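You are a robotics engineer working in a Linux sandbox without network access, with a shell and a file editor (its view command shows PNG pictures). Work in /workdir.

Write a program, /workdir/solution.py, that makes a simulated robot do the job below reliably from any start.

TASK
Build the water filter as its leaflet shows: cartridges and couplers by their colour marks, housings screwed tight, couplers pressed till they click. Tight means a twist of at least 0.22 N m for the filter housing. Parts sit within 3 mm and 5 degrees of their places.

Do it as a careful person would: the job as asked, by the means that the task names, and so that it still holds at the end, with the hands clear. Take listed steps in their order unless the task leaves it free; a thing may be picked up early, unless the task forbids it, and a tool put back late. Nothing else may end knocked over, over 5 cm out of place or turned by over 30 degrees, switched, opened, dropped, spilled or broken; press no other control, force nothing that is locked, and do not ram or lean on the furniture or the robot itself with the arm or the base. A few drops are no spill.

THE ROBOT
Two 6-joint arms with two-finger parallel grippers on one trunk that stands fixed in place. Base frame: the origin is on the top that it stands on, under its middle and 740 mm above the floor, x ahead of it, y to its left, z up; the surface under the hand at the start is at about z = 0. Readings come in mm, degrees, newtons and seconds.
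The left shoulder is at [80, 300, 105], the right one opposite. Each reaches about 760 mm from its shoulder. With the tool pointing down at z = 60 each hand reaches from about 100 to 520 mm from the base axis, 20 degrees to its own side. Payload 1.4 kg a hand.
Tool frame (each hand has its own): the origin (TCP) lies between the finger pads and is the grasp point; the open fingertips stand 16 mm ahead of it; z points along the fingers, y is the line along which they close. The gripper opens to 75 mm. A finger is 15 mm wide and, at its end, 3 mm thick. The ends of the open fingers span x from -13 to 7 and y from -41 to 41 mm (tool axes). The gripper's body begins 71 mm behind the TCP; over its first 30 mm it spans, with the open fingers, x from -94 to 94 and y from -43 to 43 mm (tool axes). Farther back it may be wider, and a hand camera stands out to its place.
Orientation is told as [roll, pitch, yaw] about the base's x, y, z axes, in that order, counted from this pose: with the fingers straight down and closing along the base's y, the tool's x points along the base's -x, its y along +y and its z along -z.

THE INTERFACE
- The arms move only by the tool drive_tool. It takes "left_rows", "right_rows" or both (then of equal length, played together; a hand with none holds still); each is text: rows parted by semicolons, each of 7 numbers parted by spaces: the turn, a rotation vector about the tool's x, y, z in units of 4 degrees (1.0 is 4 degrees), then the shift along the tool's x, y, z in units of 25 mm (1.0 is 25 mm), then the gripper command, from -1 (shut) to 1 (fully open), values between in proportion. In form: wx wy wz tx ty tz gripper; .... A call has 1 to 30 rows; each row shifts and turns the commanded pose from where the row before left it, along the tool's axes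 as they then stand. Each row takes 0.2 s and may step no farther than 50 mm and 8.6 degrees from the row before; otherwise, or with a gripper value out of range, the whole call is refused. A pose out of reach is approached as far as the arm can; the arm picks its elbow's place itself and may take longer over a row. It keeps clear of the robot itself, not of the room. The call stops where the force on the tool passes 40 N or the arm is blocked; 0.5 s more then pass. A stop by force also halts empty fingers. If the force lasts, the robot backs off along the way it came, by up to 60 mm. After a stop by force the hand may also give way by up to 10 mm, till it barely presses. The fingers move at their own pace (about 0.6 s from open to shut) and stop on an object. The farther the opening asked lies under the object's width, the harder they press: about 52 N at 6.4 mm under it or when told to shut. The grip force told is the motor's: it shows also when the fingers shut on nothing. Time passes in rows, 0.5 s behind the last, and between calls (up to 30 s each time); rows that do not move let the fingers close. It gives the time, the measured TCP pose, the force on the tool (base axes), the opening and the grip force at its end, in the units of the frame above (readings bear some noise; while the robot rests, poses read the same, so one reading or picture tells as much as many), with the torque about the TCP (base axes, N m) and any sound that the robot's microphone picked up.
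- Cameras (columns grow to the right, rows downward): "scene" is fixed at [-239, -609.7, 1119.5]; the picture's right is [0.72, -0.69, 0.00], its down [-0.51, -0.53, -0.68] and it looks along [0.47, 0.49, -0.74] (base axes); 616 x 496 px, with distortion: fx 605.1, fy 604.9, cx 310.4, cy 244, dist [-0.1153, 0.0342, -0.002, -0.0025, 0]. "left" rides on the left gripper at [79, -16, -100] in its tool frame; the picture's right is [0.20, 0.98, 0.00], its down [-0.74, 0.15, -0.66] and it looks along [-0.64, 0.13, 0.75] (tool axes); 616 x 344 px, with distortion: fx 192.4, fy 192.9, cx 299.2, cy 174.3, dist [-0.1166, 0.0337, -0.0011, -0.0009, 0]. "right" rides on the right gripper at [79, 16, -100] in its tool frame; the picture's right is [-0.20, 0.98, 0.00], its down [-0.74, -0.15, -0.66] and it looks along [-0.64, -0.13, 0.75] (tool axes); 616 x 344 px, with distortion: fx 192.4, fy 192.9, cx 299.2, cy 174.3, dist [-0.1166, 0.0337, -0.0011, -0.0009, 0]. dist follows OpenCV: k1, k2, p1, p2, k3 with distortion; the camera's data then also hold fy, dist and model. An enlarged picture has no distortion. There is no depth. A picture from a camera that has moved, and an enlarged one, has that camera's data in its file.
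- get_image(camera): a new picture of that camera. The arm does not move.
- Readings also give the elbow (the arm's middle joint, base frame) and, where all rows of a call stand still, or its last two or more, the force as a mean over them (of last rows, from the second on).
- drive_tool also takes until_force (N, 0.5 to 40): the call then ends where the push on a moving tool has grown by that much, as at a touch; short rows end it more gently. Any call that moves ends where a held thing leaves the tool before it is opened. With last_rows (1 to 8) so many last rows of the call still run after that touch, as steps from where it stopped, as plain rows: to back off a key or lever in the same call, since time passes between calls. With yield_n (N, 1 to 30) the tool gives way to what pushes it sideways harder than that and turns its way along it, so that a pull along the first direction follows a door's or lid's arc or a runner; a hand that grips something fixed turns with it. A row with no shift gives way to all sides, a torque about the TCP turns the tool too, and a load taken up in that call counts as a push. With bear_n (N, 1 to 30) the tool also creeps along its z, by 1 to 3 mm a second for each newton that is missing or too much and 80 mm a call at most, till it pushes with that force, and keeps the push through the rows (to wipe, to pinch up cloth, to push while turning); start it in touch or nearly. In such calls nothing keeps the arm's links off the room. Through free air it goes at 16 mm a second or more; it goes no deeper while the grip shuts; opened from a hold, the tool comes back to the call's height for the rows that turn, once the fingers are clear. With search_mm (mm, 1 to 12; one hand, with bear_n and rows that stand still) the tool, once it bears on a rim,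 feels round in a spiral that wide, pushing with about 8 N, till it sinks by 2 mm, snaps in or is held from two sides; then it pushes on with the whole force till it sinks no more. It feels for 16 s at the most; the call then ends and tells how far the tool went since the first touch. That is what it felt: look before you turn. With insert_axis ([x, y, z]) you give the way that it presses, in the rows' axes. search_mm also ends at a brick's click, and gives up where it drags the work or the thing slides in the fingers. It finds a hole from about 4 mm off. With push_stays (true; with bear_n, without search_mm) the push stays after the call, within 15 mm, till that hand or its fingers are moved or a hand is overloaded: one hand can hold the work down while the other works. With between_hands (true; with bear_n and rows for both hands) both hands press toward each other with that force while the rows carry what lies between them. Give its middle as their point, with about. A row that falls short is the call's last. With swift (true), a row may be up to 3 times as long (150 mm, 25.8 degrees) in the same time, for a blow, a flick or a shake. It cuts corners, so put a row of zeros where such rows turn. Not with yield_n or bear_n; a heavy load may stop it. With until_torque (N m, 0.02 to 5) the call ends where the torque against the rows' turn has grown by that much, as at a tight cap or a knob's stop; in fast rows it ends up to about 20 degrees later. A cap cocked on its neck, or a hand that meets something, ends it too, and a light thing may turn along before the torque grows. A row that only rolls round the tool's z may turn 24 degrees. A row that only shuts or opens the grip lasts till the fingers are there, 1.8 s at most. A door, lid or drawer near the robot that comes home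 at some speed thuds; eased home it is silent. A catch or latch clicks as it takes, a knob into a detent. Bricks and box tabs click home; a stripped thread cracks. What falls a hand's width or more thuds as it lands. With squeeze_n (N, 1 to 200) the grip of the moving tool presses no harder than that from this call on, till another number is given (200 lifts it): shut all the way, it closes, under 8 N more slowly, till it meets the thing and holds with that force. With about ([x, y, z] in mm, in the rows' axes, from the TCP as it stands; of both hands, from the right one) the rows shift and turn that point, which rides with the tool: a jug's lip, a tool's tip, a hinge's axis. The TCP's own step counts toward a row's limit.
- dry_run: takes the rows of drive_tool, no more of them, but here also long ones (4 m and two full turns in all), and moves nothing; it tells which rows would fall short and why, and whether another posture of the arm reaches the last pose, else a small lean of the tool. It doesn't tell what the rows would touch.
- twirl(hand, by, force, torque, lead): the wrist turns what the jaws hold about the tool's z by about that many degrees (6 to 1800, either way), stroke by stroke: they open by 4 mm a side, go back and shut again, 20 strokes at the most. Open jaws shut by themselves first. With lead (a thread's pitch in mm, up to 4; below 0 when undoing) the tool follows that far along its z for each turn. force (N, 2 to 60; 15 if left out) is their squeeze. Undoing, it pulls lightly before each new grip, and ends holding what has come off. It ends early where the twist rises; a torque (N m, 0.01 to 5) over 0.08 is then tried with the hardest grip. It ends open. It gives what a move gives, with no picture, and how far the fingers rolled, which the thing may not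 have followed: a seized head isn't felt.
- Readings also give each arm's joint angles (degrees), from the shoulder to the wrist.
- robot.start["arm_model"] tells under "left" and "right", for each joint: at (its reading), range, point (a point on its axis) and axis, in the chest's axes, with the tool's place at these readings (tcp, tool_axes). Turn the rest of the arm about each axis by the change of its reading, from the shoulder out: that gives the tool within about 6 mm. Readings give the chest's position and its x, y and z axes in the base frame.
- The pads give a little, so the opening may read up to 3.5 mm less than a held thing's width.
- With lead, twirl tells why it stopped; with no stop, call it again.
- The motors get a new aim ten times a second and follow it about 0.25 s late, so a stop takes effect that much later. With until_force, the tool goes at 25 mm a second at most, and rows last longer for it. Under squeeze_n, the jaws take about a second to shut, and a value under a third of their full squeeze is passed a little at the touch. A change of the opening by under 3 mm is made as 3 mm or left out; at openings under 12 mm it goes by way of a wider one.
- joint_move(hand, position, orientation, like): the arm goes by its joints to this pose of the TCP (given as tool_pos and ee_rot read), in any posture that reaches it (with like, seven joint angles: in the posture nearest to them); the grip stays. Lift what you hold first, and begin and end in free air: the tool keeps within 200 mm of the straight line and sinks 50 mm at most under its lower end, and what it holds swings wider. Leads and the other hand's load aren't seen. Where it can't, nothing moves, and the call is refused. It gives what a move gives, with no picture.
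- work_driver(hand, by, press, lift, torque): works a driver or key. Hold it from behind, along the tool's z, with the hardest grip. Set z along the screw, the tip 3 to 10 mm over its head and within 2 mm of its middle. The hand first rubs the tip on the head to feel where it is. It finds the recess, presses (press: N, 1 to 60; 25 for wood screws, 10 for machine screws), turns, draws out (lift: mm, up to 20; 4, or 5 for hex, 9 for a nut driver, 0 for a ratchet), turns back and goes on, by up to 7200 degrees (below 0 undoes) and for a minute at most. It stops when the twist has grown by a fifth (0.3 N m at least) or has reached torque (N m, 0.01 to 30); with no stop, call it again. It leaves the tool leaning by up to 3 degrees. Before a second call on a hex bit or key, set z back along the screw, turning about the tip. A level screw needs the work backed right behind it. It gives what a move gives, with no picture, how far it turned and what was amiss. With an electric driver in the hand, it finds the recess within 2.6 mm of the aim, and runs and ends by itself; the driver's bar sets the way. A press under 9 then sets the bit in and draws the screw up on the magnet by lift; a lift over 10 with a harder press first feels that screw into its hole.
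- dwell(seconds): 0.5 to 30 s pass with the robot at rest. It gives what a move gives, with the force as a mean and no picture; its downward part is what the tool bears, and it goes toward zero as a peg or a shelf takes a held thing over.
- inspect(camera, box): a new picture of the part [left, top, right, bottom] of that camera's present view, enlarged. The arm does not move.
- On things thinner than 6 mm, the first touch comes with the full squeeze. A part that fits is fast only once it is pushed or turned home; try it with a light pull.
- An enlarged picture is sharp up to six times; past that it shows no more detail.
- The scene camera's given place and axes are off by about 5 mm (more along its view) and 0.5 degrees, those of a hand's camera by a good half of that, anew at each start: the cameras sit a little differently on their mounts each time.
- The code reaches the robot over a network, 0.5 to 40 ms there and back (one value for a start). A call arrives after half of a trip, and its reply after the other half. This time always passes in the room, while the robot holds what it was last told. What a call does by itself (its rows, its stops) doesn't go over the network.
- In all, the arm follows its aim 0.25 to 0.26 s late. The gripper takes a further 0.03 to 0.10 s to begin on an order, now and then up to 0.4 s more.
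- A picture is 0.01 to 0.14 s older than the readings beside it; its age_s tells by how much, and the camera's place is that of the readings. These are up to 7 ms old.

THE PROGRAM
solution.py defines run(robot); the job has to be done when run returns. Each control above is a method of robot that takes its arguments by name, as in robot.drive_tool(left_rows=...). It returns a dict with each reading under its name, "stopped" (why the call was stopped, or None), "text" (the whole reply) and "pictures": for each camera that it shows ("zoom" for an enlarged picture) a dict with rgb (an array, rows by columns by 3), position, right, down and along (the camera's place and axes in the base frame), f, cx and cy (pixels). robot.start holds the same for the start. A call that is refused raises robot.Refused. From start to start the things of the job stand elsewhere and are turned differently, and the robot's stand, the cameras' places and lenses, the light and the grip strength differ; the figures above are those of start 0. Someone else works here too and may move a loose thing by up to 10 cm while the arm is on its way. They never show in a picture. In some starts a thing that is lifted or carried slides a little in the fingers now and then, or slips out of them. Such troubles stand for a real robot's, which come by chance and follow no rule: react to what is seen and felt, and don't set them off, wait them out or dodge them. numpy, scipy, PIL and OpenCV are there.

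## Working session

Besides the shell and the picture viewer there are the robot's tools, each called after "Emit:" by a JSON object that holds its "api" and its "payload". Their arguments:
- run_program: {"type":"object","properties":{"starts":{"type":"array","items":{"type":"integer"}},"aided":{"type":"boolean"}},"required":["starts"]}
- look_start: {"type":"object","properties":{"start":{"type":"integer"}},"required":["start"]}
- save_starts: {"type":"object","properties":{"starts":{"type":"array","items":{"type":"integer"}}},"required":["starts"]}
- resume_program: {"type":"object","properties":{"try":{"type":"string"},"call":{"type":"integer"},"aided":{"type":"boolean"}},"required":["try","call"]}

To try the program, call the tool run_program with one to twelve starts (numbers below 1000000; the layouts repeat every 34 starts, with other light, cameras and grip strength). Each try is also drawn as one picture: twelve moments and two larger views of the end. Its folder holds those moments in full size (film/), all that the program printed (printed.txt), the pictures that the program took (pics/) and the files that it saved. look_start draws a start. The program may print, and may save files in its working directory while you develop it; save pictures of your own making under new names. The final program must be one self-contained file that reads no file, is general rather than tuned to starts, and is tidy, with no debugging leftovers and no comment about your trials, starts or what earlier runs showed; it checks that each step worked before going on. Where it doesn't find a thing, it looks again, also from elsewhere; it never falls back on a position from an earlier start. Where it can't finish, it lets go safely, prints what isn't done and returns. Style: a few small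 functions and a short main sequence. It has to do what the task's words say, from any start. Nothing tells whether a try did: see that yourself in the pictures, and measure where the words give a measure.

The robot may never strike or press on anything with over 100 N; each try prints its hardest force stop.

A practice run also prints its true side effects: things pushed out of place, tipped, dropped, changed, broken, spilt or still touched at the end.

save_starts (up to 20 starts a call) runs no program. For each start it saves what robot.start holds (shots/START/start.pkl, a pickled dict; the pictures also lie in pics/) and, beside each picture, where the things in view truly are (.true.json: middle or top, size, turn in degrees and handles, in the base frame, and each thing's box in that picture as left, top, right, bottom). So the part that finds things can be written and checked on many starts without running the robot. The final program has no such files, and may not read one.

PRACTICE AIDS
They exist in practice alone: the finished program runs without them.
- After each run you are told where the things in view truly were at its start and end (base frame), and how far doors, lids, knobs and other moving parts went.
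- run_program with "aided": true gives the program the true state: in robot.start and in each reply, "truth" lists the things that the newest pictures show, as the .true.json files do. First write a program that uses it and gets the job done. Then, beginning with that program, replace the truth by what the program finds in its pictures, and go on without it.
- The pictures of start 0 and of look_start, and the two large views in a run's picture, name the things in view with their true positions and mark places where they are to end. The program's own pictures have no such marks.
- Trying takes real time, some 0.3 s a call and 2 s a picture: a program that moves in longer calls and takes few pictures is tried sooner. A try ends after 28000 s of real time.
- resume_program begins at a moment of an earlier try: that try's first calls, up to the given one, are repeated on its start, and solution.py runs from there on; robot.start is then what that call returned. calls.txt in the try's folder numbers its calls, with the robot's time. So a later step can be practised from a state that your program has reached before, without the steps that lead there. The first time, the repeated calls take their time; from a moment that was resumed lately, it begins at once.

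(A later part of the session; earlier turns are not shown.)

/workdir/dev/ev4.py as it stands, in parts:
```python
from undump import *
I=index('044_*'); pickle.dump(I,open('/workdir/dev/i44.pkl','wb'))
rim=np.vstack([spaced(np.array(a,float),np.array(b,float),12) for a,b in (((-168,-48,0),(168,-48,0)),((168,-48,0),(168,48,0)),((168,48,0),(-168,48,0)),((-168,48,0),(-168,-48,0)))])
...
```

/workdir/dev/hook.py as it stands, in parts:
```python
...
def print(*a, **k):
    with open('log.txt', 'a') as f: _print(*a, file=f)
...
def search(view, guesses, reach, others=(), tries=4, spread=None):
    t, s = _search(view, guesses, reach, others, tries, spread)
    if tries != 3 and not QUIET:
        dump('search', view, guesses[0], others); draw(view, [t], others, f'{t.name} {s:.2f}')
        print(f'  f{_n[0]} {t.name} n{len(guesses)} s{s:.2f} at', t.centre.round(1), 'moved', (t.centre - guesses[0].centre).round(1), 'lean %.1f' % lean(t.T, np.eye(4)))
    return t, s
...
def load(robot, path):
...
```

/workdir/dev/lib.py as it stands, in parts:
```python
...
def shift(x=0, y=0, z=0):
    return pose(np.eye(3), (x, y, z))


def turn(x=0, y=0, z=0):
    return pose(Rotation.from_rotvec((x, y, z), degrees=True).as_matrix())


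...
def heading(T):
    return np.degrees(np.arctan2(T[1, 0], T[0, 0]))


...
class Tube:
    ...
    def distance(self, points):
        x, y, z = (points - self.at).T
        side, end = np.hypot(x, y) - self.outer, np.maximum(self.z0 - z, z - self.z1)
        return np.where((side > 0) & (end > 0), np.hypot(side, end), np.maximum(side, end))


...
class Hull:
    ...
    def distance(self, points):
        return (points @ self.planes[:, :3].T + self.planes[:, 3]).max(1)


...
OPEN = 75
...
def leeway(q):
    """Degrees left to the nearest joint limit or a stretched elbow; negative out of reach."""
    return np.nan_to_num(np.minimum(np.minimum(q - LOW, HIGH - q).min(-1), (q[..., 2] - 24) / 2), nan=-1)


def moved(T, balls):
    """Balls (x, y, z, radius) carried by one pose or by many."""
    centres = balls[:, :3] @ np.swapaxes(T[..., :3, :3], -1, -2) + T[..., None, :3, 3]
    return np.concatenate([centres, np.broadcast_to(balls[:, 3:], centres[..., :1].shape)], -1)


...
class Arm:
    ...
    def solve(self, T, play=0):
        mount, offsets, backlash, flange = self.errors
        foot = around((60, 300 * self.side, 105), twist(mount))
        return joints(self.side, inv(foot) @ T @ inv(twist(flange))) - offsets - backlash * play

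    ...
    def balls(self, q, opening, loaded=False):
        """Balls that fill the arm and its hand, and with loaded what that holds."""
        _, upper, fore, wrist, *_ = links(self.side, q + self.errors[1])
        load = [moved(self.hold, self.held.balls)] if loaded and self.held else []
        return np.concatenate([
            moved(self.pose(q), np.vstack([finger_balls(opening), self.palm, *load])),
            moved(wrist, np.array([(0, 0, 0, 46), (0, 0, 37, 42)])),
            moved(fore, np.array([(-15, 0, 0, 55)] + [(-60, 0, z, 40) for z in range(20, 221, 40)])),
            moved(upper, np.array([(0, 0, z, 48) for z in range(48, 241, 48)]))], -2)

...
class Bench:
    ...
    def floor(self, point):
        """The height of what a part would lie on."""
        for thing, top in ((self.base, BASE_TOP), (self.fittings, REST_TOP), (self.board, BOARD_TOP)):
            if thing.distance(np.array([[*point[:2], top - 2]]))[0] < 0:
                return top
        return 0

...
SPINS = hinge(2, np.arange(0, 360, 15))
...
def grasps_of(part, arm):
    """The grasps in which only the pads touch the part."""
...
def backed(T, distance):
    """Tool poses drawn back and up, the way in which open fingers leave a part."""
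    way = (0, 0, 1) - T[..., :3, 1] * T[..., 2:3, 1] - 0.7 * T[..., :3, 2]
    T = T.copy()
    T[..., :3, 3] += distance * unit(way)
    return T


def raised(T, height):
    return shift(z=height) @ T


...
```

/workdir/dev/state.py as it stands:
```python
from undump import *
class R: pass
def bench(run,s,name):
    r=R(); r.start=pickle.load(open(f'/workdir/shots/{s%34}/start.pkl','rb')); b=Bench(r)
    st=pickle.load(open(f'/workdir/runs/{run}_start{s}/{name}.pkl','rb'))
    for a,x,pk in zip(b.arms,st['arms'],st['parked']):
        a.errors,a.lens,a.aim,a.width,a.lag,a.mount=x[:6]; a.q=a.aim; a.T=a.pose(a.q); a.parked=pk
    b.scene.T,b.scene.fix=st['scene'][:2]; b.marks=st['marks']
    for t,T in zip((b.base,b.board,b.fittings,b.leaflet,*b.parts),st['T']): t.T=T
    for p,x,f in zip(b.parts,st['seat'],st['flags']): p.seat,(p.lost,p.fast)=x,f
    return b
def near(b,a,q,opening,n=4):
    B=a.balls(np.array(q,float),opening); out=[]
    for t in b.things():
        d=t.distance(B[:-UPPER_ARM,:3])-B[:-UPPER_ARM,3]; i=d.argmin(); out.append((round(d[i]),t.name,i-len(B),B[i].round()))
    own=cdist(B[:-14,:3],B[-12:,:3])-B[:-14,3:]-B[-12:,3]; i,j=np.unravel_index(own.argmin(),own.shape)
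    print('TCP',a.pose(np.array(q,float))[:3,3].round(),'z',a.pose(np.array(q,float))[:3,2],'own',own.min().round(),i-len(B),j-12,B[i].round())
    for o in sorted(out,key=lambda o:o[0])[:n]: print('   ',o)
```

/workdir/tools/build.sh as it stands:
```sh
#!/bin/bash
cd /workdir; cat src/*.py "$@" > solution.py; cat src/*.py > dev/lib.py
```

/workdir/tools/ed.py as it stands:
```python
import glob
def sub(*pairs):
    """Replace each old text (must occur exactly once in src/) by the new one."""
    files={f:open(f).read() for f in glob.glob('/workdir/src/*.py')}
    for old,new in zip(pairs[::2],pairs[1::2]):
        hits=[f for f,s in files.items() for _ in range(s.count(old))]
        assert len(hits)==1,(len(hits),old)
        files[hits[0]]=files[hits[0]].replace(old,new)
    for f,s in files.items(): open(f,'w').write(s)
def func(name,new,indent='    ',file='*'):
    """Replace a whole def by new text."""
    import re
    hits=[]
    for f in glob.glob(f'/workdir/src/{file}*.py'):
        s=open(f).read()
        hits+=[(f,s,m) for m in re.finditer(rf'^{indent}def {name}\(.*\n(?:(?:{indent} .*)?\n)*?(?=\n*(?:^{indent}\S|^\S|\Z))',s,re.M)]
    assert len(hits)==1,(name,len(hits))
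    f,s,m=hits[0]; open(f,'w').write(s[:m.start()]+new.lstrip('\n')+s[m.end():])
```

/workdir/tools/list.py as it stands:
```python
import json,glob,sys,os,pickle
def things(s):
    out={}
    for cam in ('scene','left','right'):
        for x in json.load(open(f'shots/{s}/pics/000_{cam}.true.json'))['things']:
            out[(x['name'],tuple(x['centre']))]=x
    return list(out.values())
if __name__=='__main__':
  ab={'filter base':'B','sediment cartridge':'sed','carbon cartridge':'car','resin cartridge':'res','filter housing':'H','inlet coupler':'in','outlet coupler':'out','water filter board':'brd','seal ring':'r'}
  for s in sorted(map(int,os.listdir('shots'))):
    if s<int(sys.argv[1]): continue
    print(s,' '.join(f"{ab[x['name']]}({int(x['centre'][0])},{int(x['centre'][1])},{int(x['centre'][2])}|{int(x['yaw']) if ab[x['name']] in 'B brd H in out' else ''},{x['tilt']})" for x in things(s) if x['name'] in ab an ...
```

```bash
cd /workdir && python3 - <<'E'
import sys; sys.path+=['tools']
from ed import *
sub("moved(wrist, np.array([(0, 0, 0, 46), (0, 0, 37, 42)])),","moved(wrist, np.array([(0, 0, 0, 46), (0, 0, 37, 42), (-35, 0, 74, 35), (-67, 0, 74, 35)])),")
E
tools/build.sh dev/hook.py; cat > /tmp/a.py <<'E'
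import sys; sys.path+=['/workdir/dev']
from state import *
b=bench('045',30,'s14')
a=b.arms[0]; a.errors=np.zeros((4,6))
D=pickle.load(open('/workdir/runs/046_start30/dry.pkl','rb'))
import collections
print(collections.Counter(re.sub(r'[-\d.]+','N',t.split('(')[1].split(';')[0]) if '(' in t else t[:50] for p,t in D))
for p,t in D:
    m=re.search(r'row (\d+): the arm would meet',t)
    B=a.balls(p,OPEN)
    d=b.stand.distance(B[:,:-5,:3].reshape(-1,3)).reshape(len(p),-1)-B[:,:-5,3]
    own=np.array([(cdist(x[:-16,:3],x[-5:,:3])-x[:-16,3:]-x[-5:,3]).min() for x in B])
    if m:
        r=int(m[1])-1; i=d[r].argmin()
        print('HIT row',r,len(p),'stand',d[r].min().round(),'prev',d[r-1].min().round(),'ball',i-B.shape[1],B[r,i].round(),'own',own[r].round(),'q',p[r].round())
    elif 'short' not in t:
        r,i=np.unravel_index(d.argmin(),d.shape)
        if d.min()<10: print('   ok stand',d.min().round(),'ball',i-B.shape[1],B[r,i].round(),'own',own.min().round())
E
python3 /tmp/a.py
```

```text
Counter({'every row is in reach': 120, "row N: the arm would meet the robot's body": 30})
   ok stand -7.0 ball -16 [ 63.   7. 332.  46.] own 222.0
HIT row 22 25 stand 19.0 prev 25.0 ball -17 [ 90. 338. 182.  23.] own -10.0 q [ 11. -29. 141.  63. 146.  -6.]
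   ok stand -48.0 ball -16 [ 22.   9. 301.  46.] own 220.0
   ok stand -51.0 ball -54 [-16.   7. 306.  12.] own 167.0
   ok stand -57.0 ball -62 [-32.  -9. 390.   7.] own 168.0
   ok stand -64.0 ball -7 [  1.   2. 442.  40.] own 241.0
HIT row 23 25 stand -4.0 prev 13.0 ball -17 [ 77. 222. 110.  23.] own 21.0 q [ 86. -33. 142.  57. 155.  36.]
HIT row 23 25 stand -68.0 prev -58.0 ball -19 [-36.  -7. 564.  15.] own 238.0 q [ 93.   6.  66. -54.  58.  62.]
   ok stand 0.0 ball -21 [ 68. -17. 276.  44.] own 214.0
   ok stand 5.0 ball -17 [144. 326. 130.  23.] own 25.0
   ok stand -10.0 ball -34 [ 32.  -2. 622.  17.] own 240.0
HIT row 23 25 stand -28.0 prev -41.0 ball -17 [-59.  50. 655.  23.] own 244.0 q [ 89.  -5.  58.  12.  87. 103.]
HIT row 23 25 stand 7.0 prev 9.0 ball -51 [46. 54. 45.  2.] own 58.0 q [ 71. -33. 153.  30.  43. -34.]
   ok stand -68.0 ball -26 [-29.   7. 593.  17.] own 240.0
   ok stand -74.0 ball -17 [-27.   4. 350.  23.] own 203.0
   ok stand -10.0 ball -7 [ 54.  11. 374.  40.] own 214.0
   ok stand -17.0 ball -17 [ 30. -13. 328.  23.] own 215.0
   ok stand 7.0 ball -16 [ 72.  35. 414.  46.] own 237.0
   ok stand -35.0 ball -17 [  9. -20. 449.  23.] own 239.0
HIT row 23 25 stand -59.0 prev -47.0 ball -23 [  1.  -6. 652.  36.] own 254.0 q [ 98.  10.  47. -21.  76.  25.]
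   ok stand -64.0 ball -21 [ -5.  27. 363.  44.] own 224.0
   ok stand -59.0 ball -54 [-30.  12. 619.  12.] own 234.0
HIT row 23 27 stand 16.0 prev 27.0 ball -69 [ 97. 231.  42.   2.] own -25.0 q [ 55.  -7. 135.  72.  97. -10.]
   ok stand -19.0 ball -68 [ -5.  31. 590.   2.] own 136.0
   ok stand -41.0 ball -36 [ -5.  -7. 446.  12.] own 186.0
   ok stand -5.0 ball -16 [ 65.  10. 507.  46.] own 240.0
   ok stand -20.0 ball -21 [ 43.  31. 541.  44.] own 228.0
   ok stand -46.0 ball -52 [-27.  14. 605.   2.] own 239.0
   ok stand -62.0 ball -43 [-35.  -4. 474.   6.] own 216.0
HIT row 24 25 stand 16.0 prev 38.0 ball -52 [126. 258.  60.   2.] own -27.0 q [ 58. -21. 137.  76.  90.   4.]
   ok stand -5.0 ball -52 [ -5.  49. 624.   2.] own 227.0
   ok stand -27.0 ball -62 [-13.  34. 673.   7.] own 235.0
HIT row 23 25 stand 3.0 prev 15.0 ball -17 [103. 289. 166.  23.] own -14.0 q [  1. -36. 134.  67.  34. -35.]
HIT row 24 25 stand -20.0 prev -5.0 ball -17 [110. 261.  93.  23.] own 16.0 q [ 59. -36. 145.  83. 166.  76.]
   ok stand -60.0 ball -15 [  7.  -4. 354.  42.] own 230.0
   ok stand -22.0 ball -52 [-14.  34. 628.   2.] own 236.0
   ok stand -37.0 ball -17 [-15.  41. 216.  23.] own 117.0
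   ok stand -51.0 ball -26 [-18. -20. 332.  17.] own 169.0
   ok stand -60.0 ball -53 [-27.   8. 402.  12.] own 99.0
   ok stand -92.0 ball -16 [-21.  -1. 508.  46.] own 241.0
   ok stand -45.0 ball -52 [-22.  11. 476.   2.] own 208.0
   ok stand 4.0 ball -17 [ 51.  12. 254.  23.] own 176.0
HIT row 24 25 stand -30.0 prev -30.0 ball -66 [11. 33. 65.  3.] own 67.0 q [ 83. -29. 150.  21.  79.  14.]
   ok stand -46.0 ball -15 [ 20. -11. 312.  42.] own 187.0
   ok stand -33.0 ball -69 [-19.  24. 519.   2.] own 175.0
   ok stand -10.0 ball -53 [  5.  47. 363.  12.] own 57.0
   ok stand -77.0 ball -21 [ -9.   8. 454.  44.] own 238.0
   ok stand -81.0 ball -15 [-14.  -0. 506.  42.] own 237.0
   ok stand -21.0 ball -21 [ 47.  12. 446.  44.] own 234.0
HIT row 24 25 stand -93.0 prev -80.0 ball -7 [-41.   3. 339.  40.] own 210.0 q [109.  23.  88.  43. 149.  49.]
HIT row 20 25 stand -14.0 prev 11.0 ball -17 [120. 264.  80.  23.] own 22.0 q [ 50. -10. 147.  45. 155.  21.]
   ok stand -43.0 ball -6 [ 17. -22. 293.  40.] own 201.0
HIT row 23 25 stand -57.0 prev -37.0 ball -22 [  0. -17. 600.  36.] own 245.0 q [ 99.  13.  38.  20.  72. -87.]
   ok stand -64.0 ball -59 [-40.  -4. 438.  10.] own 201.0
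   ok stand -6.0 ball -24 [ 99. 243. 147.  17.] own 1.0
   ok stand -34.0 ball -17 [ 12. -11. 311.  23.] own 195.0
HIT row 24 25 stand -96.0 prev -85.0 ball -16 [-39.   9. 339.  46.] own 230.0 q [109.   8. 102.   8. 170.   0.]
   ok stand -79.0 ball -6 [-14.   0. 475.  40.] own 213.0
HIT row 22 25 stand -69.0 prev -57.0 ball -35 [-33.  -7. 550.  17.] own 151.0 q [96. -1. 56. 59. 49. 26.]
   ok stand -27.0 ball -69 [-11.  26. 202.   2.] own 101.0
   ok stand -9.0 ball -56 [-17. -63. 214.  15.] own 115.0
   ok stand -66.0 ball -56 [-36.  -9. 430.  15.] own 161.0
   ok stand 9.0 ball -17 [151. 314. 138.  23.] own 19.0
   ok stand -48.0 ball -17 [-19. -31. 605.  23.] own 240.0
   ok stand -36.0 ball -26 [ -6. -29. 158.  17.] own 150.0
   ok stand -92.0 ball -15 [-31.  -9. 552.  42.] own 240.0
   ok stand -68.0 ball -42 [-37.  -0. 592.  10.] own 189.0
   ok stand -37.0 ball -56 [-11.  29. 247.  15.] own 124.0
   ok stand -47.0 ball -16 [ 23.  -6. 517.  46.] own 166.0
   ok stand -27.0 ball -53 [ -2.  31. 311.  12.] own 64.0
   ok stand -22.0 ball -21 [ 47.  -2. 489.  44.] own 231.0
   ok stand -43.0 ball -17 [  5.  -1. 240.  23.] own 207.0
   ok stand -4.0 ball -53 [ 17. -43. 434.  12.] own 182.0
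   ok stand -57.0 ball -67 [-29.   1. 471.   3.] own 197.0
   ok stand -25.0 ball -65 [ 35.  20. 105.   4.] own 104.0
HIT row 23 25 stand -8.0 prev 10.0 ball -17 [129. 271. 115.  23.] own -8.0 q [ 36.   7. 136.  70. 158.  34.]
   ok stand -74.0 ball -17 [-28.  -6. 527.  23.] own 240.0
   ok stand -26.0 ball -69 [ -3.  17. 603.   2.] own 221.0
   ok stand -14.0 ball -17 [ 29.  28. 620.  23.] own 238.0
   ok stand -46.0 ball -16 [ 25.  -4. 421.  46.] own 240.0
   ok stand -4.0 ball -7 [ 60.  -9. 392.  40.] own 192.0
   ok stand -2.0 ball -55 [ 74.  10. 122.  14.] own 116.0
   ok stand -95.0 ball -16 [-41.  -9. 414.  46.] own 222.0
   ok stand 1.0 ball -56 [ 29.  43. 518.  15.] own 214.0
   ok stand -48.0 ball -52 [-23.   7. 603.   2.] own 233.0
   ok stand -2.0 ball -43 [ 28.  10. 353.   6.] own 180.0
HIT row 23 25 stand 4.0 prev 30.0 ball -39 [118. 245.  64.  15.] own 26.0 q [ 27.  -2. 144.  63.  64.  23.]
   ok stand -5.0 ball -17 [ 43.   5. 202.  23.] own 153.0
   ok stand -33.0 ball -21 [ 17.  49. 549.  44.] own 235.0
   ok stand -18.0 ball -69 [  5.  18. 241.   2.] own 133.0
HIT row 24 25 stand -29.0 prev -4.0 ball -56 [ -1. -32. 177.  15.] own 117.0 q [ 81.  11. 104.  54.  57.  13.]
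HIT row 24 25 stand -61.0 prev -61.0 ball -44 [-31.  -3. 278.   7.] own 186.0 q [ 86. -33. 132.  -2.  51.  76.]
   ok stand -17.0 ball -51 [39. 27. 95.  2.] own 77.0
   ok stand 3.0 ball -69 [  9. -48. 167.   2.] own 126.0
   ok stand 4.0 ball -7 [ 69.   4. 333.  40.] own 161.0
HIT row 22 25 stand -66.0 prev -51.0 ball -23 [-10. -16. 322.  36.] own 189.0 q [100. -13. 113.  17.  73.   2.]
   ok stand -25.0 ball -69 [ -8.  25. 592.   2.] own 236.0
   ok stand 3.0 ball -33 [ 43. -18. 259.  17.] own 171.0
HIT row 22 25 stand -46.0 prev -57.0 ball -63 [-35.  18. 224.   4.] own 151.0 q [ 95. -29. 120.  50.  81.  49.]
HIT row 24 25 stand -35.0 prev -55.0 ball -40 [-38.  32. 383.   7.] own 211.0 q [100. -39. 117.  11.  60.  53.]
   ok stand -42.0 ball -34 [ -0.   6. 446.  17.] own 174.0
   ok stand -22.0 ball -52 [  0.  19. 516.   2.] own 201.0
   ok stand -7.0 ball -35 [ 24.  10. 710.  17.] own 241.0
   ok stand -5.0 ball -16 [ 62. -27. 498.  46.] own 239.0
   ok stand -62.0 ball -56 [-41. -12. 503.  15.] own 142.0
   ok stand -18.0 ball -21 [ 49. -19. 381.  44.] own 196.0
   ok stand -32.0 ball -17 [  1.  36. 422.  23.] own 193.0
   ok stand -27.0 ball -52 [-12.  27. 580.   2.] own 237.0
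   ok stand -23.0 ball -21 [ 80.  -5. 141.  44.] own 101.0
HIT row 24 28 stand -18.0 prev 5.0 ball -17 [ 58. 235.  93.  23.] own 12.0 q [ 93. -17. 144.  56. 147.  32.]
   ok stand -1.0 ball -7 [ 63.   9. 345.  40.] own 207.0
   ok stand -70.0 ball -17 [-23.  -3. 270.  23.] own 143.0
   ok stand -75.0 ball -13 [-37.  20. 567.  35.] own 191.0
   ok stand -37.0 ball -53 [-11. -26. 643.  12.] own 240.0
HIT row 24 25 stand 32.0 prev 53.0 ball -59 [ 40. 200. 144.  10.] own -21.0 q [ 87. -39. 131.  78.  99.   3.]
   ok stand -9.0 ball -49 [27. 49. 90.  3.] own 13.0
   ok stand -5.0 ball -52 [  4.  42. 660.   2.] own 237.0
   ok stand -86.0 ball -21 [-23.  14. 364.  44.] own 181.0
HIT row 22 25 stand -24.0 prev -44.0 ball -56 [-40.  51. 569.  15.] own 236.0 q [ 95. -17.  65.  23.  31. -86.]
HIT row 22 25 stand -72.0 prev -66.0 ball -32 [-33.   5. 614.  17.] own 247.0 q [ 95.   1.  69. -29.  50.  29.]
   ok stand -24.0 ball -68 [-24.  37. 385.   2.] own 151.0
   ok stand -41.0 ball -7 [ 23.  11. 463.  40.] own 239.0
   ok stand -56.0 ball -35 [-26. -20. 470.  17.] own 225.0
   ok stand -3.0 ball -17 [ 40. -28. 460.  23.] own 227.0
   ok stand -19.0 ball -51 [-10.  35. 563.   2.] own 133.0
   ok stand -71.0 ball -56 [-36.  -4. 453.  15.] own 227.0
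   ok stand -7.0 ball -7 [ 58.   1. 460.  40.] own 240.0
   ok stand -14.0 ball -68 [ -7.  50. 117.   2.] own 104.0
   ok stand -1.0 ball -67 [ -9. -57. 305.   3.] own 107.0
   ok stand 5.0 ball -21 [ 74.  -0. 485.  44.] own 240.0
   ok stand -7.0 ball -56 [120. 269.  90.  15.] own 27.0
   ok stand -7.0 ball -17 [ 40.   4. 426.  23.] own 192.0
   ok stand -28.0 ball -68 [-21.  31. 253.   2.] own 107.0
HIT row 24 25 stand -24.0 prev -11.0 ball -17 [119. 296.  98.  23.] own 6.0 q [ 62. -10. 156.  33. 163.  -5.]
   ok stand -16.0 ball -32 [ 26.   4. 689.  17.] own 240.0
   ok stand -12.0 ball -13 [  4.  73. 365.  35.] own 140.0
   ok stand -31.0 ball -16 [ 40.   2. 487.  46.] own 116.0
   ok stand -22.0 ball -13 [ 32.  28. 425.  35.] own 112.0
   ok stand -70.0 ball -16 [ -0.  10. 426.  46.] own 239.0
HIT row 24 25 stand -92.0 prev -89.0 ball -21 [-45.   6. 368.  44.] own 176.0 q [110.   6.  81.  75. 170.  80.]
   ok stand -2.0 ball -68 [  0.  48. 251.   2.] own 59.0
   ok stand -40.0 ball -17 [-39. -42. 373.  23.] own 239.0
   ok stand -45.0 ball -39 [-13. -21. 322.  15.] own 185.0
   ok stand -85.0 ball -13 [-26.   4. 541.  35.] own 225.0
HIT row 24 25 stand -42.0 prev -18.0 ball -51 [15. 16. 85.  2.] own 84.0 q [ 62. -12. 170. -57.  11.  21.]
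   ok stand -42.0 ball -35 [-35. -35. 538.  17.] own 240.0
   ok stand -28.0 ball -51 [ -6.  17. 385.   2.] own 147.0
```

```bash
cd /workdir && grep -h -B1 -A1 -E "robot's body|meet the" runs/045_*/log.txt | cut -c1-330 | head -30; grep -c "short" runs/045_*/log.txt
```

```text
  f262 blue coupler n1 s0.55 at [ 223.4 -168.5   19.7] moved [-0.6  1.   0.3] lean 91.9
   ! left 1568.7 aim-q [-0.63  3.25  0.21 -2.51  1.44 -0.8 ] F [-0.5, -0.7, 3.4] left hand out of reach, approached as far as the arm can: row 2 (row 2: the arm would meet the robot's body; short by 5.0 mm and 0.0 degrees)
   ! left 1570.9 aim-q [-0.07  2.06 -0.02 -4.56  2.08  0.06] F [-0.2, 0.1, 0.3] left hand out of reach, approached as far as the arm can: row 4 (row 4: the arm would meet the robot's body; short by 4.0 mm and 1.0 degrees)
   ! left 1572.0 aim-q [-0.03  3.06 -0.06 -6.81  3.21  0.49] F [-0.3, 2.5, -1.4] left hand out of reach, approached as far as the arm can: row 3 (row 3: the arm would meet the robot's body; short by 3.0 mm and 1.0 degrees)
   ! refused left it found no way there; nothing moved
runs/045_start0/log.txt:2
runs/045_start12/log.txt:0
runs/045_start13/log.txt:0
runs/045_start16/log.txt:0
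runs/045_start17/log.txt:2
runs/045_start21/log.txt:2
runs/045_start23/log.txt:0
runs/045_start26/log.txt:0
runs/045_start30/log.txt:15
runs/045_start31/log.txt:0
runs/045_start33/log.txt:0
runs/045_start7/log.txt:0
```

```bash
cd /workdir && for s in 0 17 21 30; do echo == $s; grep -E "short|carry|TROUBLE" runs/045_start$s/log.txt | grep -B1 -A1 short | cut -c1-260 | head -24; done
```

```text
== 0
[1187s cpu94] carry white housing at [ 555. -186.   35.] up=False right h90 tilt 140 cost 7.3 -> table [ 260. -264.   38.] up=False
   ! short right q [-10.69  -3.43  35.34  33.54  91.73   1.  ] aim-q [ 1.19 -2.77  5.55 -2.31 -0.53 -0.22] goal [-9.55 -6.25 41.08 31.1  90.97  0.88] 47
[1216s] TROUBLE in carry: Trouble the right arm was stopped: it fell short < check < sweep < swing < travel < approach < pick < carry
[1216s cpu97] carry white housing at [ 555. -186.   35.] up=False right h63 tilt 140 cost 8.3 -> table [ 260. -264.   38.] up=False
== 17
[1596s cpu90] carry red coupler at [182.  93.  13.] up=False left h49 tilt 60 cost 4.8 seat
   ! short left q [ 23.49 -20.18 159.06  25.79  60.    97.35] aim-q [ 1.31  2.37  2.02 -6.5   1.19  1.87] goal [ 24.94 -17.4  161.12  19.18  61.34  99.4 ] 4
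[1612s] TROUBLE in carry: Trouble the left arm was stopped: it fell short < check < settle < settle < approach < pick < carry
[1634s cpu93] carry red coupler at [182.  93.  13.] up=False left h49 tilt 60 cost 5.9 seat
== 21
[1032s cpu98] carry white housing at [ 495. -307.   38.] up=False right h94 tilt 50 cost 6.6 -> table [290. 235.   9.] up=True
   ! short right q [-51.19  -4.2   32.97  33.73  89.24   0.92] aim-q [-0.07 -2.26  5.7  -2.49 -0.36 -0.07] goal [-9.55 -6.56 38.9  31.1  89.    0.89] 47
[1059s] TROUBLE in carry: Trouble the right arm was stopped: it fell short < check < sweep < swing < travel < approach < pick < carry
[1059s cpu102] carry white housing at [ 495. -307.   38.] up=False right h94 tilt 60 cost 8.1 -> table [290. 235.   9.] up=True
== 30
[1259s cpu87] carry white housing at [ 537. -271.   36.] up=False right h95 tilt -60 cost 4.1 seat
   ! short right q [-46.9   -4.42  32.01  34.08  92.58  -0.85] aim-q [-1.64 -2.63  6.9  -3.   -0.86 -0.22] goal [-9.52 -7.04 38.9  31.09 91.77 -1.04] 46
[1283s] TROUBLE in carry: Trouble the right arm was stopped: it fell short < check < sweep < swing < travel < approach < pick < carry
[1298s cpu91] carry white housing at [ 537. -271.   36.] up=False right h124 tilt -60 cost 5.6 seat
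[1530s cpu96] carry blue coupler at [ 224. -171.   22.] up=False left h49 tilt 60 cost 4.5 seat
   ! left 1568.7 aim-q [-0.63  3.25  0.21 -2.51  1.44 -0.8 ] F [-0.5, -0.7, 3.4] left hand out of reach, approached as far as the arm can: row 2 (row 2: the arm would meet the robot's body; short by 5.0 mm and 0.0 degrees)
   ! left 1570.9 aim-q [-0.07  2.06 -0.02 -4.56  2.08  0.06] F [-0.2, 0.1, 0.3] left hand out of reach, approached as far as the arm can: row 4 (row 4: the arm would meet the robot's body; short by 4.0 mm and 1.0 degrees)
   ! left 1572.0 aim-q [-0.03  3.06 -0.06 -6.81  3.21  0.49] F [-0.3, 2.5, -1.4] left hand out of reach, approached as far as the arm can: row 3 (row 3: the arm would meet the robot's body; short by 3.0 mm and 1.0 degrees)
[1572s] TROUBLE in carry: Refused it found no way there; nothing moved < _answer < call < jump < jump < send < send < nudge < nudge < settle < settle < approach < pick < carry
   ! short left q [ 11.69   7.12  39.09  39.66  97.17 -17.24] aim-q [-0.64 -4.43  6.55 -4.64 -1.    1.59] goal [-10.45  -6.26  38.93  27.84  89.03   0.9 ] 45
[1584s] TROUBLE in free_hand: Trouble the left arm was stopped: it fell short < check < sweep < travel < park < free_hand
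[1597s cpu100] carry blue coupler at [ 224. -171.   21.] up=False left h17 tilt 60 cost 6.5 seat
--
[1767s cpu108] carry red coupler at [184. 135.  14.] up=False left h47 tilt 70 cost 6.0 seat
   ! short left q [ 35.93  10.06 114.63  60.29  81.98  31.09] aim-q [-0.36  7.11  3.52  0.43 -1.05 -0.81] goal [ 35.55  18.26 118.25  60.38  80.78  30.2 ] 6
[1789s] TROUBLE in carry: Trouble the left arm was stopped: it fell short < check < settle < settle < approach < pick < carry
[1811s cpu112] carry red coupler at [184. 135.  14.] up=False left h47 tilt 70 cost 6.8 seat
   ! short left q [ 35.94  10.73 114.32  59.22  82.11  30.76] aim-q [-0.46  6.77  3.47  1.31 -1.14 -0.8 ] goal [ 35.54  18.46 117.93  60.53  80.89  29.93] 6
[1848s] TROUBLE in carry: Trouble the left arm was stopped: it fell short < check < settle < settle < approach < pick < carry
[1870s cpu116] carry red coupler at [184. 135.  14.] up=False left h47 tilt 70 cost 7.6 seat
   ! short left q [ 36.17  12.37 114.75  60.42  81.78  31.22] aim-q [-0.16  6.78  3.21  0.52 -1.14  0.77] goal [ 35.6   18.52 117.58  60.42  80.65  31.92] 6
[1905s] TROUBLE in carry: Trouble the left arm was stopped: it fell short < check < settle < settle < approach < pick < carry
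[1929s cpu120] carry red coupler at [184. 135.  14.] up=False left h47 tilt 70 cost 8.8 seat
--
```

```bash
cd /workdir && grep -n -A12 "carry blue coupler at \[ 224" runs/045_start30/log.txt | head -30 | cut -c1-200; head -3 runs/045_start30/calls.txt | cut -c1-300; grep -E "156[0-9]\.[0-9]|157[0-2]\.[0-9]" runs/045_start30/calls.txt | cut -c1-250 | head
```

```text
436:[1530s cpu96] carry blue coupler at [ 224. -171.   22.] up=False left h49 tilt 60 cost 4.5 seat
437-  f261 blue coupler n1 s0.53 at [ 223.9 -169.5   19.4] moved [-0.   2.  -2.1] lean 91.7
438-     settle 19.8 0 miss [ 0.1  2.1 -2.9  0.7  0.3 -0.3]
439-  f262 blue coupler n1 s0.55 at [ 223.4 -168.5   19.7] moved [-0.6  1.   0.3] lean 91.9
440-   ! left 1568.7 aim-q [-0.63  3.25  0.21 -2.51  1.44 -0.8 ] F [-0.5, -0.7, 3.4] left hand out of reach, approached as far as the arm can: row 2 (row 2: the arm would meet the robot's body; short 
441-   ! left 1570.9 aim-q [-0.07  2.06 -0.02 -4.56  2.08  0.06] F [-0.2, 0.1, 0.3] left hand out of reach, approached as far as the arm can: row 4 (row 4: the arm would meet the robot's body; short b
442-   ! left 1572.0 aim-q [-0.03  3.06 -0.06 -6.81  3.21  0.49] F [-0.3, 2.5, -1.4] left hand out of reach, approached as far as the arm can: row 3 (row 3: the arm would meet the robot's body; short 
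443-   ! refused left it found no way there; nothing moved
444-[1572s] TROUBLE in carry: Refused it found no way there; nothing moved < _answer < call < jump < jump < send < send < nudge < nudge < settle < settle < approach < pick < carry
445-[1572s cpu97] free_hand left
446-   relax free_hand t=1572.0 p [ 194.4 -155.1   37.7] F [-0.3, 2.5, -1.4] M [-0.01, 0.1, 0.02] open 35.0 0.1 lead [0. 0. 0. 0. 0. 0.]
447-   ! short left q [ 11.69   7.12  39.09  39.66  97.17 -17.24] aim-q [-0.64 -4.43  6.55 -4.64 -1.    1.59] goal [-10.45  -6.26  38.93  27.84  89.03   0.9 ] 45
448-[1584s] TROUBLE in free_hand: Trouble the left arm was stopped: it fell short < check < sweep < travel < park < free_hand
--
458:[1597s cpu100] carry blue coupler at [ 224. -171.   21.] up=False left h17 tilt 60 cost 6.5 seat
459-  f267 blue coupler n1 s0.41 at [ 222.2 -168.    20. ] moved [-1.5  2.7 -0.6] lean 88.4
460-  f268 blue coupler n25 s0.43 at [ 222.2 -168.1   20.3] moved [ -1.6   2.6 -15.1] lean 88.4
461-     settle 15.2 1 miss [-1.8  0.8 -6.3  0.7 -0.1 -0.1]
462-  f269 blue coupler n1 s0.42 at [ 221.8 -168.7   16.8] moved [-0.4 -0.7 -3.3] lean 92.4
463-  f270 blue coupler n25 s0.42 at [ 221.8 -168.8   16.7] moved [ -0.4  -0.8 -18.7] lean 92.4
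464-     settle 7.9 1 miss [ 0.5 -0.3  2.8  0.2 -1.3 -0.2]
465-  f271 held blue coupler s0.34 change [ 4.8  0.1 -1.8  0.1  2.3 -0.1] opening 22.5
466-  f272 held blue coupler s0.34 change [ 0.7 -0.4  0.3 -0.   0.   0.1] opening 22.5
467-  f273 base s0.47 change [-2.6  2.1 -0.6  0.   0.7  0. ]
468-     settle 5.7 5 miss [ 0.3  0.2  0.2  1.7  0.2 -2.1]
469-  f274 held blue coupler s0.34 change [ 0.1  0.1 -0.2 -0.  -0.   0. ] opening 22.5
470-  f275 base s0.43 change [ 0.  -0.8 -1.   0.1  0.5 -0.1]
1 2.2 s drive_tool
2 2.9 s joint_move
3 5.1 s drive_tool
877 1562.0 s drive_tool
878 1562.8 s joint_move
879 1563.8 s dwell
880 1563.8 s inspect
881 1565.8 s drive_tool
882 1566.7 s drive_tool
883 1567.7 s dwell
884 1567.7 s inspect
885 1568.7 s drive_tool
886 1569.6 s drive_tool
```

```bash
cd /workdir && cat dev/why.py | head -30; cat > /tmp/a.py <<'E'
import sys; sys.path+=['/workdir/dev']
from state import *
for run,s,n,name in (('045',7,'s04','black cartridge'),('045',12,'s12','blue coupler'),('045',12,'s12','red coupler')):
    b=bench(run,s,n); p=[p for p in b.parts if p.name==name][0]
    print(name,p.centre,p.T[:3,2],'floor',b.floor(p.centre),'board',b.board.centre,heading(b.board.T),'leaflet',b.leaflet.T[:3,3])
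    if p.seat is not None: continue
    G=grasps_of(p,b.arms[0]); flips=[np.eye(4),shift(z=p.length)@turn(y=180)][:1+(p.kind=='cartridge')]
    P=np.vstack([p.T@f@SPINS for f in flips])
    for a in b.arms:
        tools=P[:,None]@np.array([g.T for g in G])
        q=a.solve(np.array([tools,backed(tools,25),backed(tools,60),raised(tools,40)])); room=leeway(q).min(0)
        ok=(room>3)&(tools[...,2,2]<.1)&(abs(tools[...,2,1])<.55); out=[]
        for i,g in zip(*np.nonzero(ok)):
            B=a.balls(q[0,i,g],G[g].opening)
            d=[( (t.distance(B[:-5,:3])-B[:-5,3]).min(),t.name) for t in b.things(p)]+[((B[:,2]-B[:,3]).min(),'table')]
            out.append((round(min(d)[0],1),min(d)[1],i,round(G[g].T[2,3]),G[g].tilt,round(room[i,g])))
        print(a.name,ok.sum(),sorted(out)[::-1][:6])
E
python3 /tmp/a.py; python3 tools/list.py 7
```

```text
from world import *
import world as W
def why(s,seed=0):
    rng=np.random.default_rng(s+100*seed); b=world(s,rng)
    for name,x in steps(b):
        parts=[p for p in b.parts if p.name==name and p.seat is None]; kind=parts[0].kind; seat=b.base.T@shift(x,0,LET_GO[kind])
        if kind=='ring': p=parts[0]
        else:
          for k in range(4):
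            try: m=cheapest([plan(b,p,seat,0) for p in parts],'')
            except Trouble:
                p=parts[0]; G=grasps_of(p,b.arms[0]); fl=[np.eye(4),shift(z=p.length)@turn(y=180)][:1+(kind=='cartridge')]
                S=np.vstack([p.T@f@SPINS for f in fl]); print(s,name,'at',p.centre.round(),'axis',p.T[:3,2].round(2),'seat',seat[:3,3].round(),'leaflet x',b.leaflet.T[0,3].round())
                for a in b.arms:
                    pk=rate(b,a,p,G,S).min(0); pt=rate(b,a,p,G,seat@SPINS,True).min(0); t=(S[:,None]@np.array([g.T for g in G])); r=(leeway(a.solve(t))>3)&(t[...,2,2]<.1)&(abs(t[...,2,1])<.55)
                    f=lambda c:' '.join(f'{g.T[2,3]:.0f}/{g.tilt}' for g,v in zip(G,c) if v)
                    print('  ',a.name,'reach:',f(r.any(0))[:80],'| pick:',f(np.isfinite(pk))[:80],'| put:',f(np.isfinite(pt))[:80])
                break
            p=m.part; c=rate(b,m.arm,p,[m.grasp],m.ends,m.seating)[:,0]; p.T=m.ends[c.argmin()]
            if m.seating: break
        p.seat=shift(x,0,REST[kind]); p.T=b.base.T@p.seat
for a in sys.argv[1:]: why(*map(int,a.split(",")))
black cartridge [589.02 306.88  19.63] [ 1.    0.04 -0.01] floor 0 board [364.28  21.74   4.5 ] -89.50955849159966 leaflet [538.22  22.1    4.11]
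left 87 [(np.float64(-1.6), 'table', np.int64(23), 79, 140, 29), (np.float64(-2.7), 'table', np.int64(23), 80, 120, 4), (np.float64(-2.8), 'board', np.int64(0), 79, 140, 29), (np.float64(-4.8), 'white cartridge', np.int64(0), 56, 120, 13), (np.float64(-7.2), 'board', np.int64(1), 79, 140, 28), (np.float64(-7.5), 'white cartridge', np.int64(23), 56, 120, 14)]
right 0 []
blue coupler [ 417.57 -268.98   65.75] [-0.  0.  1.] floor 40.5 board [385.12 -35.17   4.5 ] -89.57508189391542 leaflet [558.83 -89.     5.89]
left 48 [(np.float64(-6.5), 'white housing', np.int64(16), 47, 70, 9), (np.float64(-11.2), 'board', np.int64(17), 46, 80, 3), (np.float64(-11.2), 'board', np.int64(16), 46, 80, 19), (np.float64(-18.1), 'white housing', np.int64(15), 46, 80, 26), (np.float64(-18.5), 'board', np.int64(16), 16, 70, 13), (np.float64(-20.9), 'white housing', np.int64(15), 47, 70, 18)]
right 276 [(np.float64(18.8), 'base', np.int64(10), 51, -60, 26), (np.float64(18.7), 'base', np.int64(10), 55, -10, 9), (np.float64(18.6), 'base', np.int64(10), 52, -50, 25), (np.float64(18.5), 'base', np.int64(10), 55, -20, 13), (np.float64(18.4), 'base', np.int64(10), 54, -30, 17), (np.float64(18.4), 'base', np.int64(10), 53, -40, 21)]
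red coupler [164.92 104.28  12.28] [ 0.41 -0.91 -0.  ] floor 0 board [385.12 -35.17   4.5 ] -89.57508189391542 leaflet [558.83 -89.     5.89]
left 44 [(np.float64(6.2), 'table', np.int64(0), 44, 90, 20), (np.float64(6.0), 'table', np.int64(0), 46, 80, 10), (np.float64(5.1), 'table', np.int64(0), 41, 105, 33), (np.float64(4.3), 'table', np.int64(0), 39, 120, 26), (np.float64(4.3), 'table', np.int64(0), 13, 90, 20), (np.float64(4.0), 'table', np.int64(0), 16, 70, 4)]
right 82 [(np.float64(6.2), 'table', np.int64(12), 46, -90, 11), (np.float64(5.4), 'table', np.int64(12), 48, -80, 23), (np.float64(4.8), 'table', np.int64(12), 49, -70, 33), (np.float64(4.3), 'table', np.int64(12), 51, -60, 39), (np.float64(4.3), 'table', np.int64(12), 15, -90, 5), (np.float64(4.0), 'table', np.int64(12), 52, -50, 44)]
7 B(404,10,38|-90,0) sed(451,287,57|,0) car(607,297,18|,90) res(263,232,57|,0) H(531,-267,37|-48,90) H(466,-369,38|141,90) H(339,-283,38|-55,90) out(274,180,36|-90,0) brd(379,10,12|-90,0)
8 B(388,118,38|-89,0) sed(354,353,57|,0) car(404,507,57|,0) res(200,391,57|,0) H(407,-134,38|88,90) H(372,-246,38|-163,90) H(309,-129,74|-89,0) in(228,-88,22|53,90) out(215,291,22|-170,90) brd(363,117,12|-89,0)
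9 B(373,52,38|-94,0) sed(385,338,57|,0) car(514,390,57|,0) res(280,270,57|,0) H(459,-197,38|-73,90) H(340,-336,38|-166,90) H(326,-235,38|-26,90) in(215,-119,22|-130,90) out(181,248,12|161,90) brd(379,60,12|-90,0)
11 B(460,62,37|-96,2) sed(417,285,57|,0) car(531,324,57|,0) res(246,282,57|,0) H(488,-283,38|-105,90) H(354,-314,38|133,90) H(312,-195,74|-90,0) in(283,-128,21|-169,90) brd(371,50,12|-90,0)
12 B(396,-118,38|96,0) sed(429,154,57|,0) car(521,241,57|,0) res(325,203,57|,0) H(489,-335,74|-90,0) H(393,-372,38|102,90) H(235,-357,37|172,90) in(188,-307,12|-137,90) out(161,106,12|24,90) brd(379,-90,12|-90,0)
13 B(377,39,38|-89,0) sed(357,362,57|,0) car(479,380,57|,0) res(243,322,57|,0) H(406,-200,38|7,90) H(380,-276,74|-89,0) H(294,-206,74|-89,0) in(155,-61,12|104,90) brd(352,39,12|-89,0)
14 B(420,46,37|83,0) sed(416,289,57|,0) car(488,400,57|,0) res(322,303,57|,0) H(469,-198,37|62,89) H(380,-351,38|-144,90) H(481,-281,38|62,90) in(181,-100,12|-146,90) out(307,161,21|-56,90) brd(379,10,12|-90,0)
15 B(404,-25,38|-91,0) sed(363,242,57|,0) car(463,347,57|,0) res(220,214,57|,0) H(438,-237,38|3,90) H(337,-363,38|-164,90) H(299,-274,38|173,90) in(172,-225,12|-172,90) out(274,180,36|-90,0) brd(379,10,12|-90,0)
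16 B(386,-93,38|-92,0) sed(350,150,57|,0) car(497,252,57|,0) res(234,158,57|,0) H(422,-373,38|34,90) H(383,-506,37|-21,105) H(279,-316,38|-1,90) in(208,-249,21|-100,90) out(199,38,21|40,90) brd(361,-92,12|-92,0)
17 B(404,10,38|-90,0) sed(389,265,57|,0) car(411,398,57|,0) res(103,121,48|,0) H(551,-254,36|112,87) H(407,-327,38|127,90) H(301,-280,38|161,90) in(253,-187,21|54,90) out(190,84,12|165,90) brd(379,10,12|-90,0)
18 B(384,111,38|-97,0) sed(339,335,57|,0) car(475,467,57|,0) res(242,330,57|,0) H(458,-149,74|-91,0) H(305,-226,38|154,90) H(288,-146,74|-91,0) in(219,-97,22|41,90) out(157,263,12|-146,90) brd(353,98,12|-91,0)
19 B(404,60,38|-90,0) sed(417,350,57|,0) car(481,443,57|,0) res(265,355,57|,0) H(532,-220,38|-85,90) H(356,-292,38|129,90) H(319,-185,74|-90,0) in(258,-98,22|43,90) out(299,232,22|-1,90) brd(379,60,12|-90,0)
20 B(404,110,38|-90,0) sed(462,346,57|,0) car(487,461,57|,0) res(327,342,57|,0) H(503,-152,38|91,90) H(342,-283,37|-85,89) H(288,-146,38|-121,90) in(224,-69,22|-178,90) out(230,255,22|60,90) brd(379,110,12|-90,0)
21 B(481,121,37|-89,0) sed(389,315,57|,0) car(438,423,57|,0) res(313,214,57|,0) H(575,-217,29|5,90) H(490,-299,38|178,90) H(288,-236,38|154,90) in(257,-155,21|-71,90) out(184,162,13|-151,90) brd(379,60,12|-90,0)
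22 B(408,15,38|-110,0) sed(384,312,57|,0) car(442,376,57|,0) res(231,305,57|,0) H(537,-261,37|-4,89) H(413,-343,38|-177,90) H(307,-286,38|102,90) in(249,-225,22|60,90) out(177,184,11|-161,95) brd(366,-7,12|-91,0)
23 B(420,-52,37|-97,0) sed(353,273,57|,0) car(380,393,57|,0) H(563,-253,33|-10,98) H(443,-318,38|84,90) H(288,-286,38|31,90) in(234,-140,21|90,90) out(205,116,19|117,75) brd(379,10,12|-90,0)
24 B(404,110,38|-90,0) sed(411,339,57|,0) car(531,403,57|,0) res(224,322,57|,0) H(434,-126,38|-91,91) H(362,-223,38|-149,90) H(319,-135,74|-90,0) in(302,-55,22|-156,90) out(257,262,22|109,90) brd(379,110,12|-90,0)
25 B(404,160,38|-90,0) sed(420,416,57|,0) car(437,540,57|,0) res(267,437,57|,0) H(489,-85,74|-90,0) H(344,-176,38|-150,90) H(307,-53,38|23,90) in(182,82,12|175,90) out(174,327,12|-163,90) brd(379,160,12|-90,0)
26 B(390,164,38|-90,0) sed(401,394,57|,0) car(592,520,18|,90) res(322,459,57|,0) H(449,-84,38|69,90) H(362,-189,38|77,90) H(294,-115,38|-43,90) in(162,11,12|-120,90) out(213,383,20|87,93) brd(365,164,12|-90,0)
27 B(417,81,38|70,0) sed(344,362,57|,0) car(459,439,57|,0) res(271,330,57|,0) H(470,-140,74|-91,0) H(455,-252,38|-52,90) H(300,-137,74|-91,0) in(193,-83,22|161,90) out(217,267,22|-47,90) brd(365,107,12|-91,0)
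28 B(385,172,38|-91,0) sed(451,399,57|,0) car(512,548,57|,0) res(236,439,57|,0) H(508,-115,38|96,90) H(400,-167,38|-138,90) H(302,-81,38|147,90) in(227,36,22|81,90) out(215,355,22|178,90) brd(360,172,12|-91,0)
29 B(348,59,38|-90,0) sed(333,314,57|,0) car(449,392,57|,0) res(270,330,57|,0) H(492,-226,37|37,89) H(318,-310,38|10,90) H(263,-186,74|-90,0) in(191,-97,22|-92,90) out(156,194,22|100,90) brd(323,59,12|-90,0)
30 B(404,10,38|-90,0) sed(389,265,57|,0) car(506,292,57|,0) res(214,211,57|,0) H(549,-268,36|-102,87) H(403,-374,38|-99,90) H(332,-261,38|10,90) out(198,139,14|-157,86) brd(379,10,12|-90,0)
31 B(414,-2,38|104,0) sed(341,244,57|,0) car(376,369,57|,0) res(251,267,57|,0) H(471,-245,74|-91,0) H(396,-378,38|-79,90) H(264,-266,38|63,90) in(172,-198,13|115,108) out(172,136,11|148,95) brd(365,1,12|-91,0)
32 B(379,101,38|-87,0) sed(372,332,57|,0) car(471,386,57|,0) res(272,291,57|,0) H(459,-162,38|-90,90) H(449,-278,38|-36,90) H(306,-167,38|114,90) in(178,-139,11|168,96) out(210,257,22|-9,90) brd(354,100,12|-87,0)
33 B(438,223,37|90,0) sed(339,488,57|,0) car(557,506,18|,90) H(473,-102,38|155,90) H(315,-194,38|-145,90) H(269,-85,74|-90,0) in(203,4,22|-150,90) out(187,391,22|132,90) brd(329,160,12|-90,0)
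```

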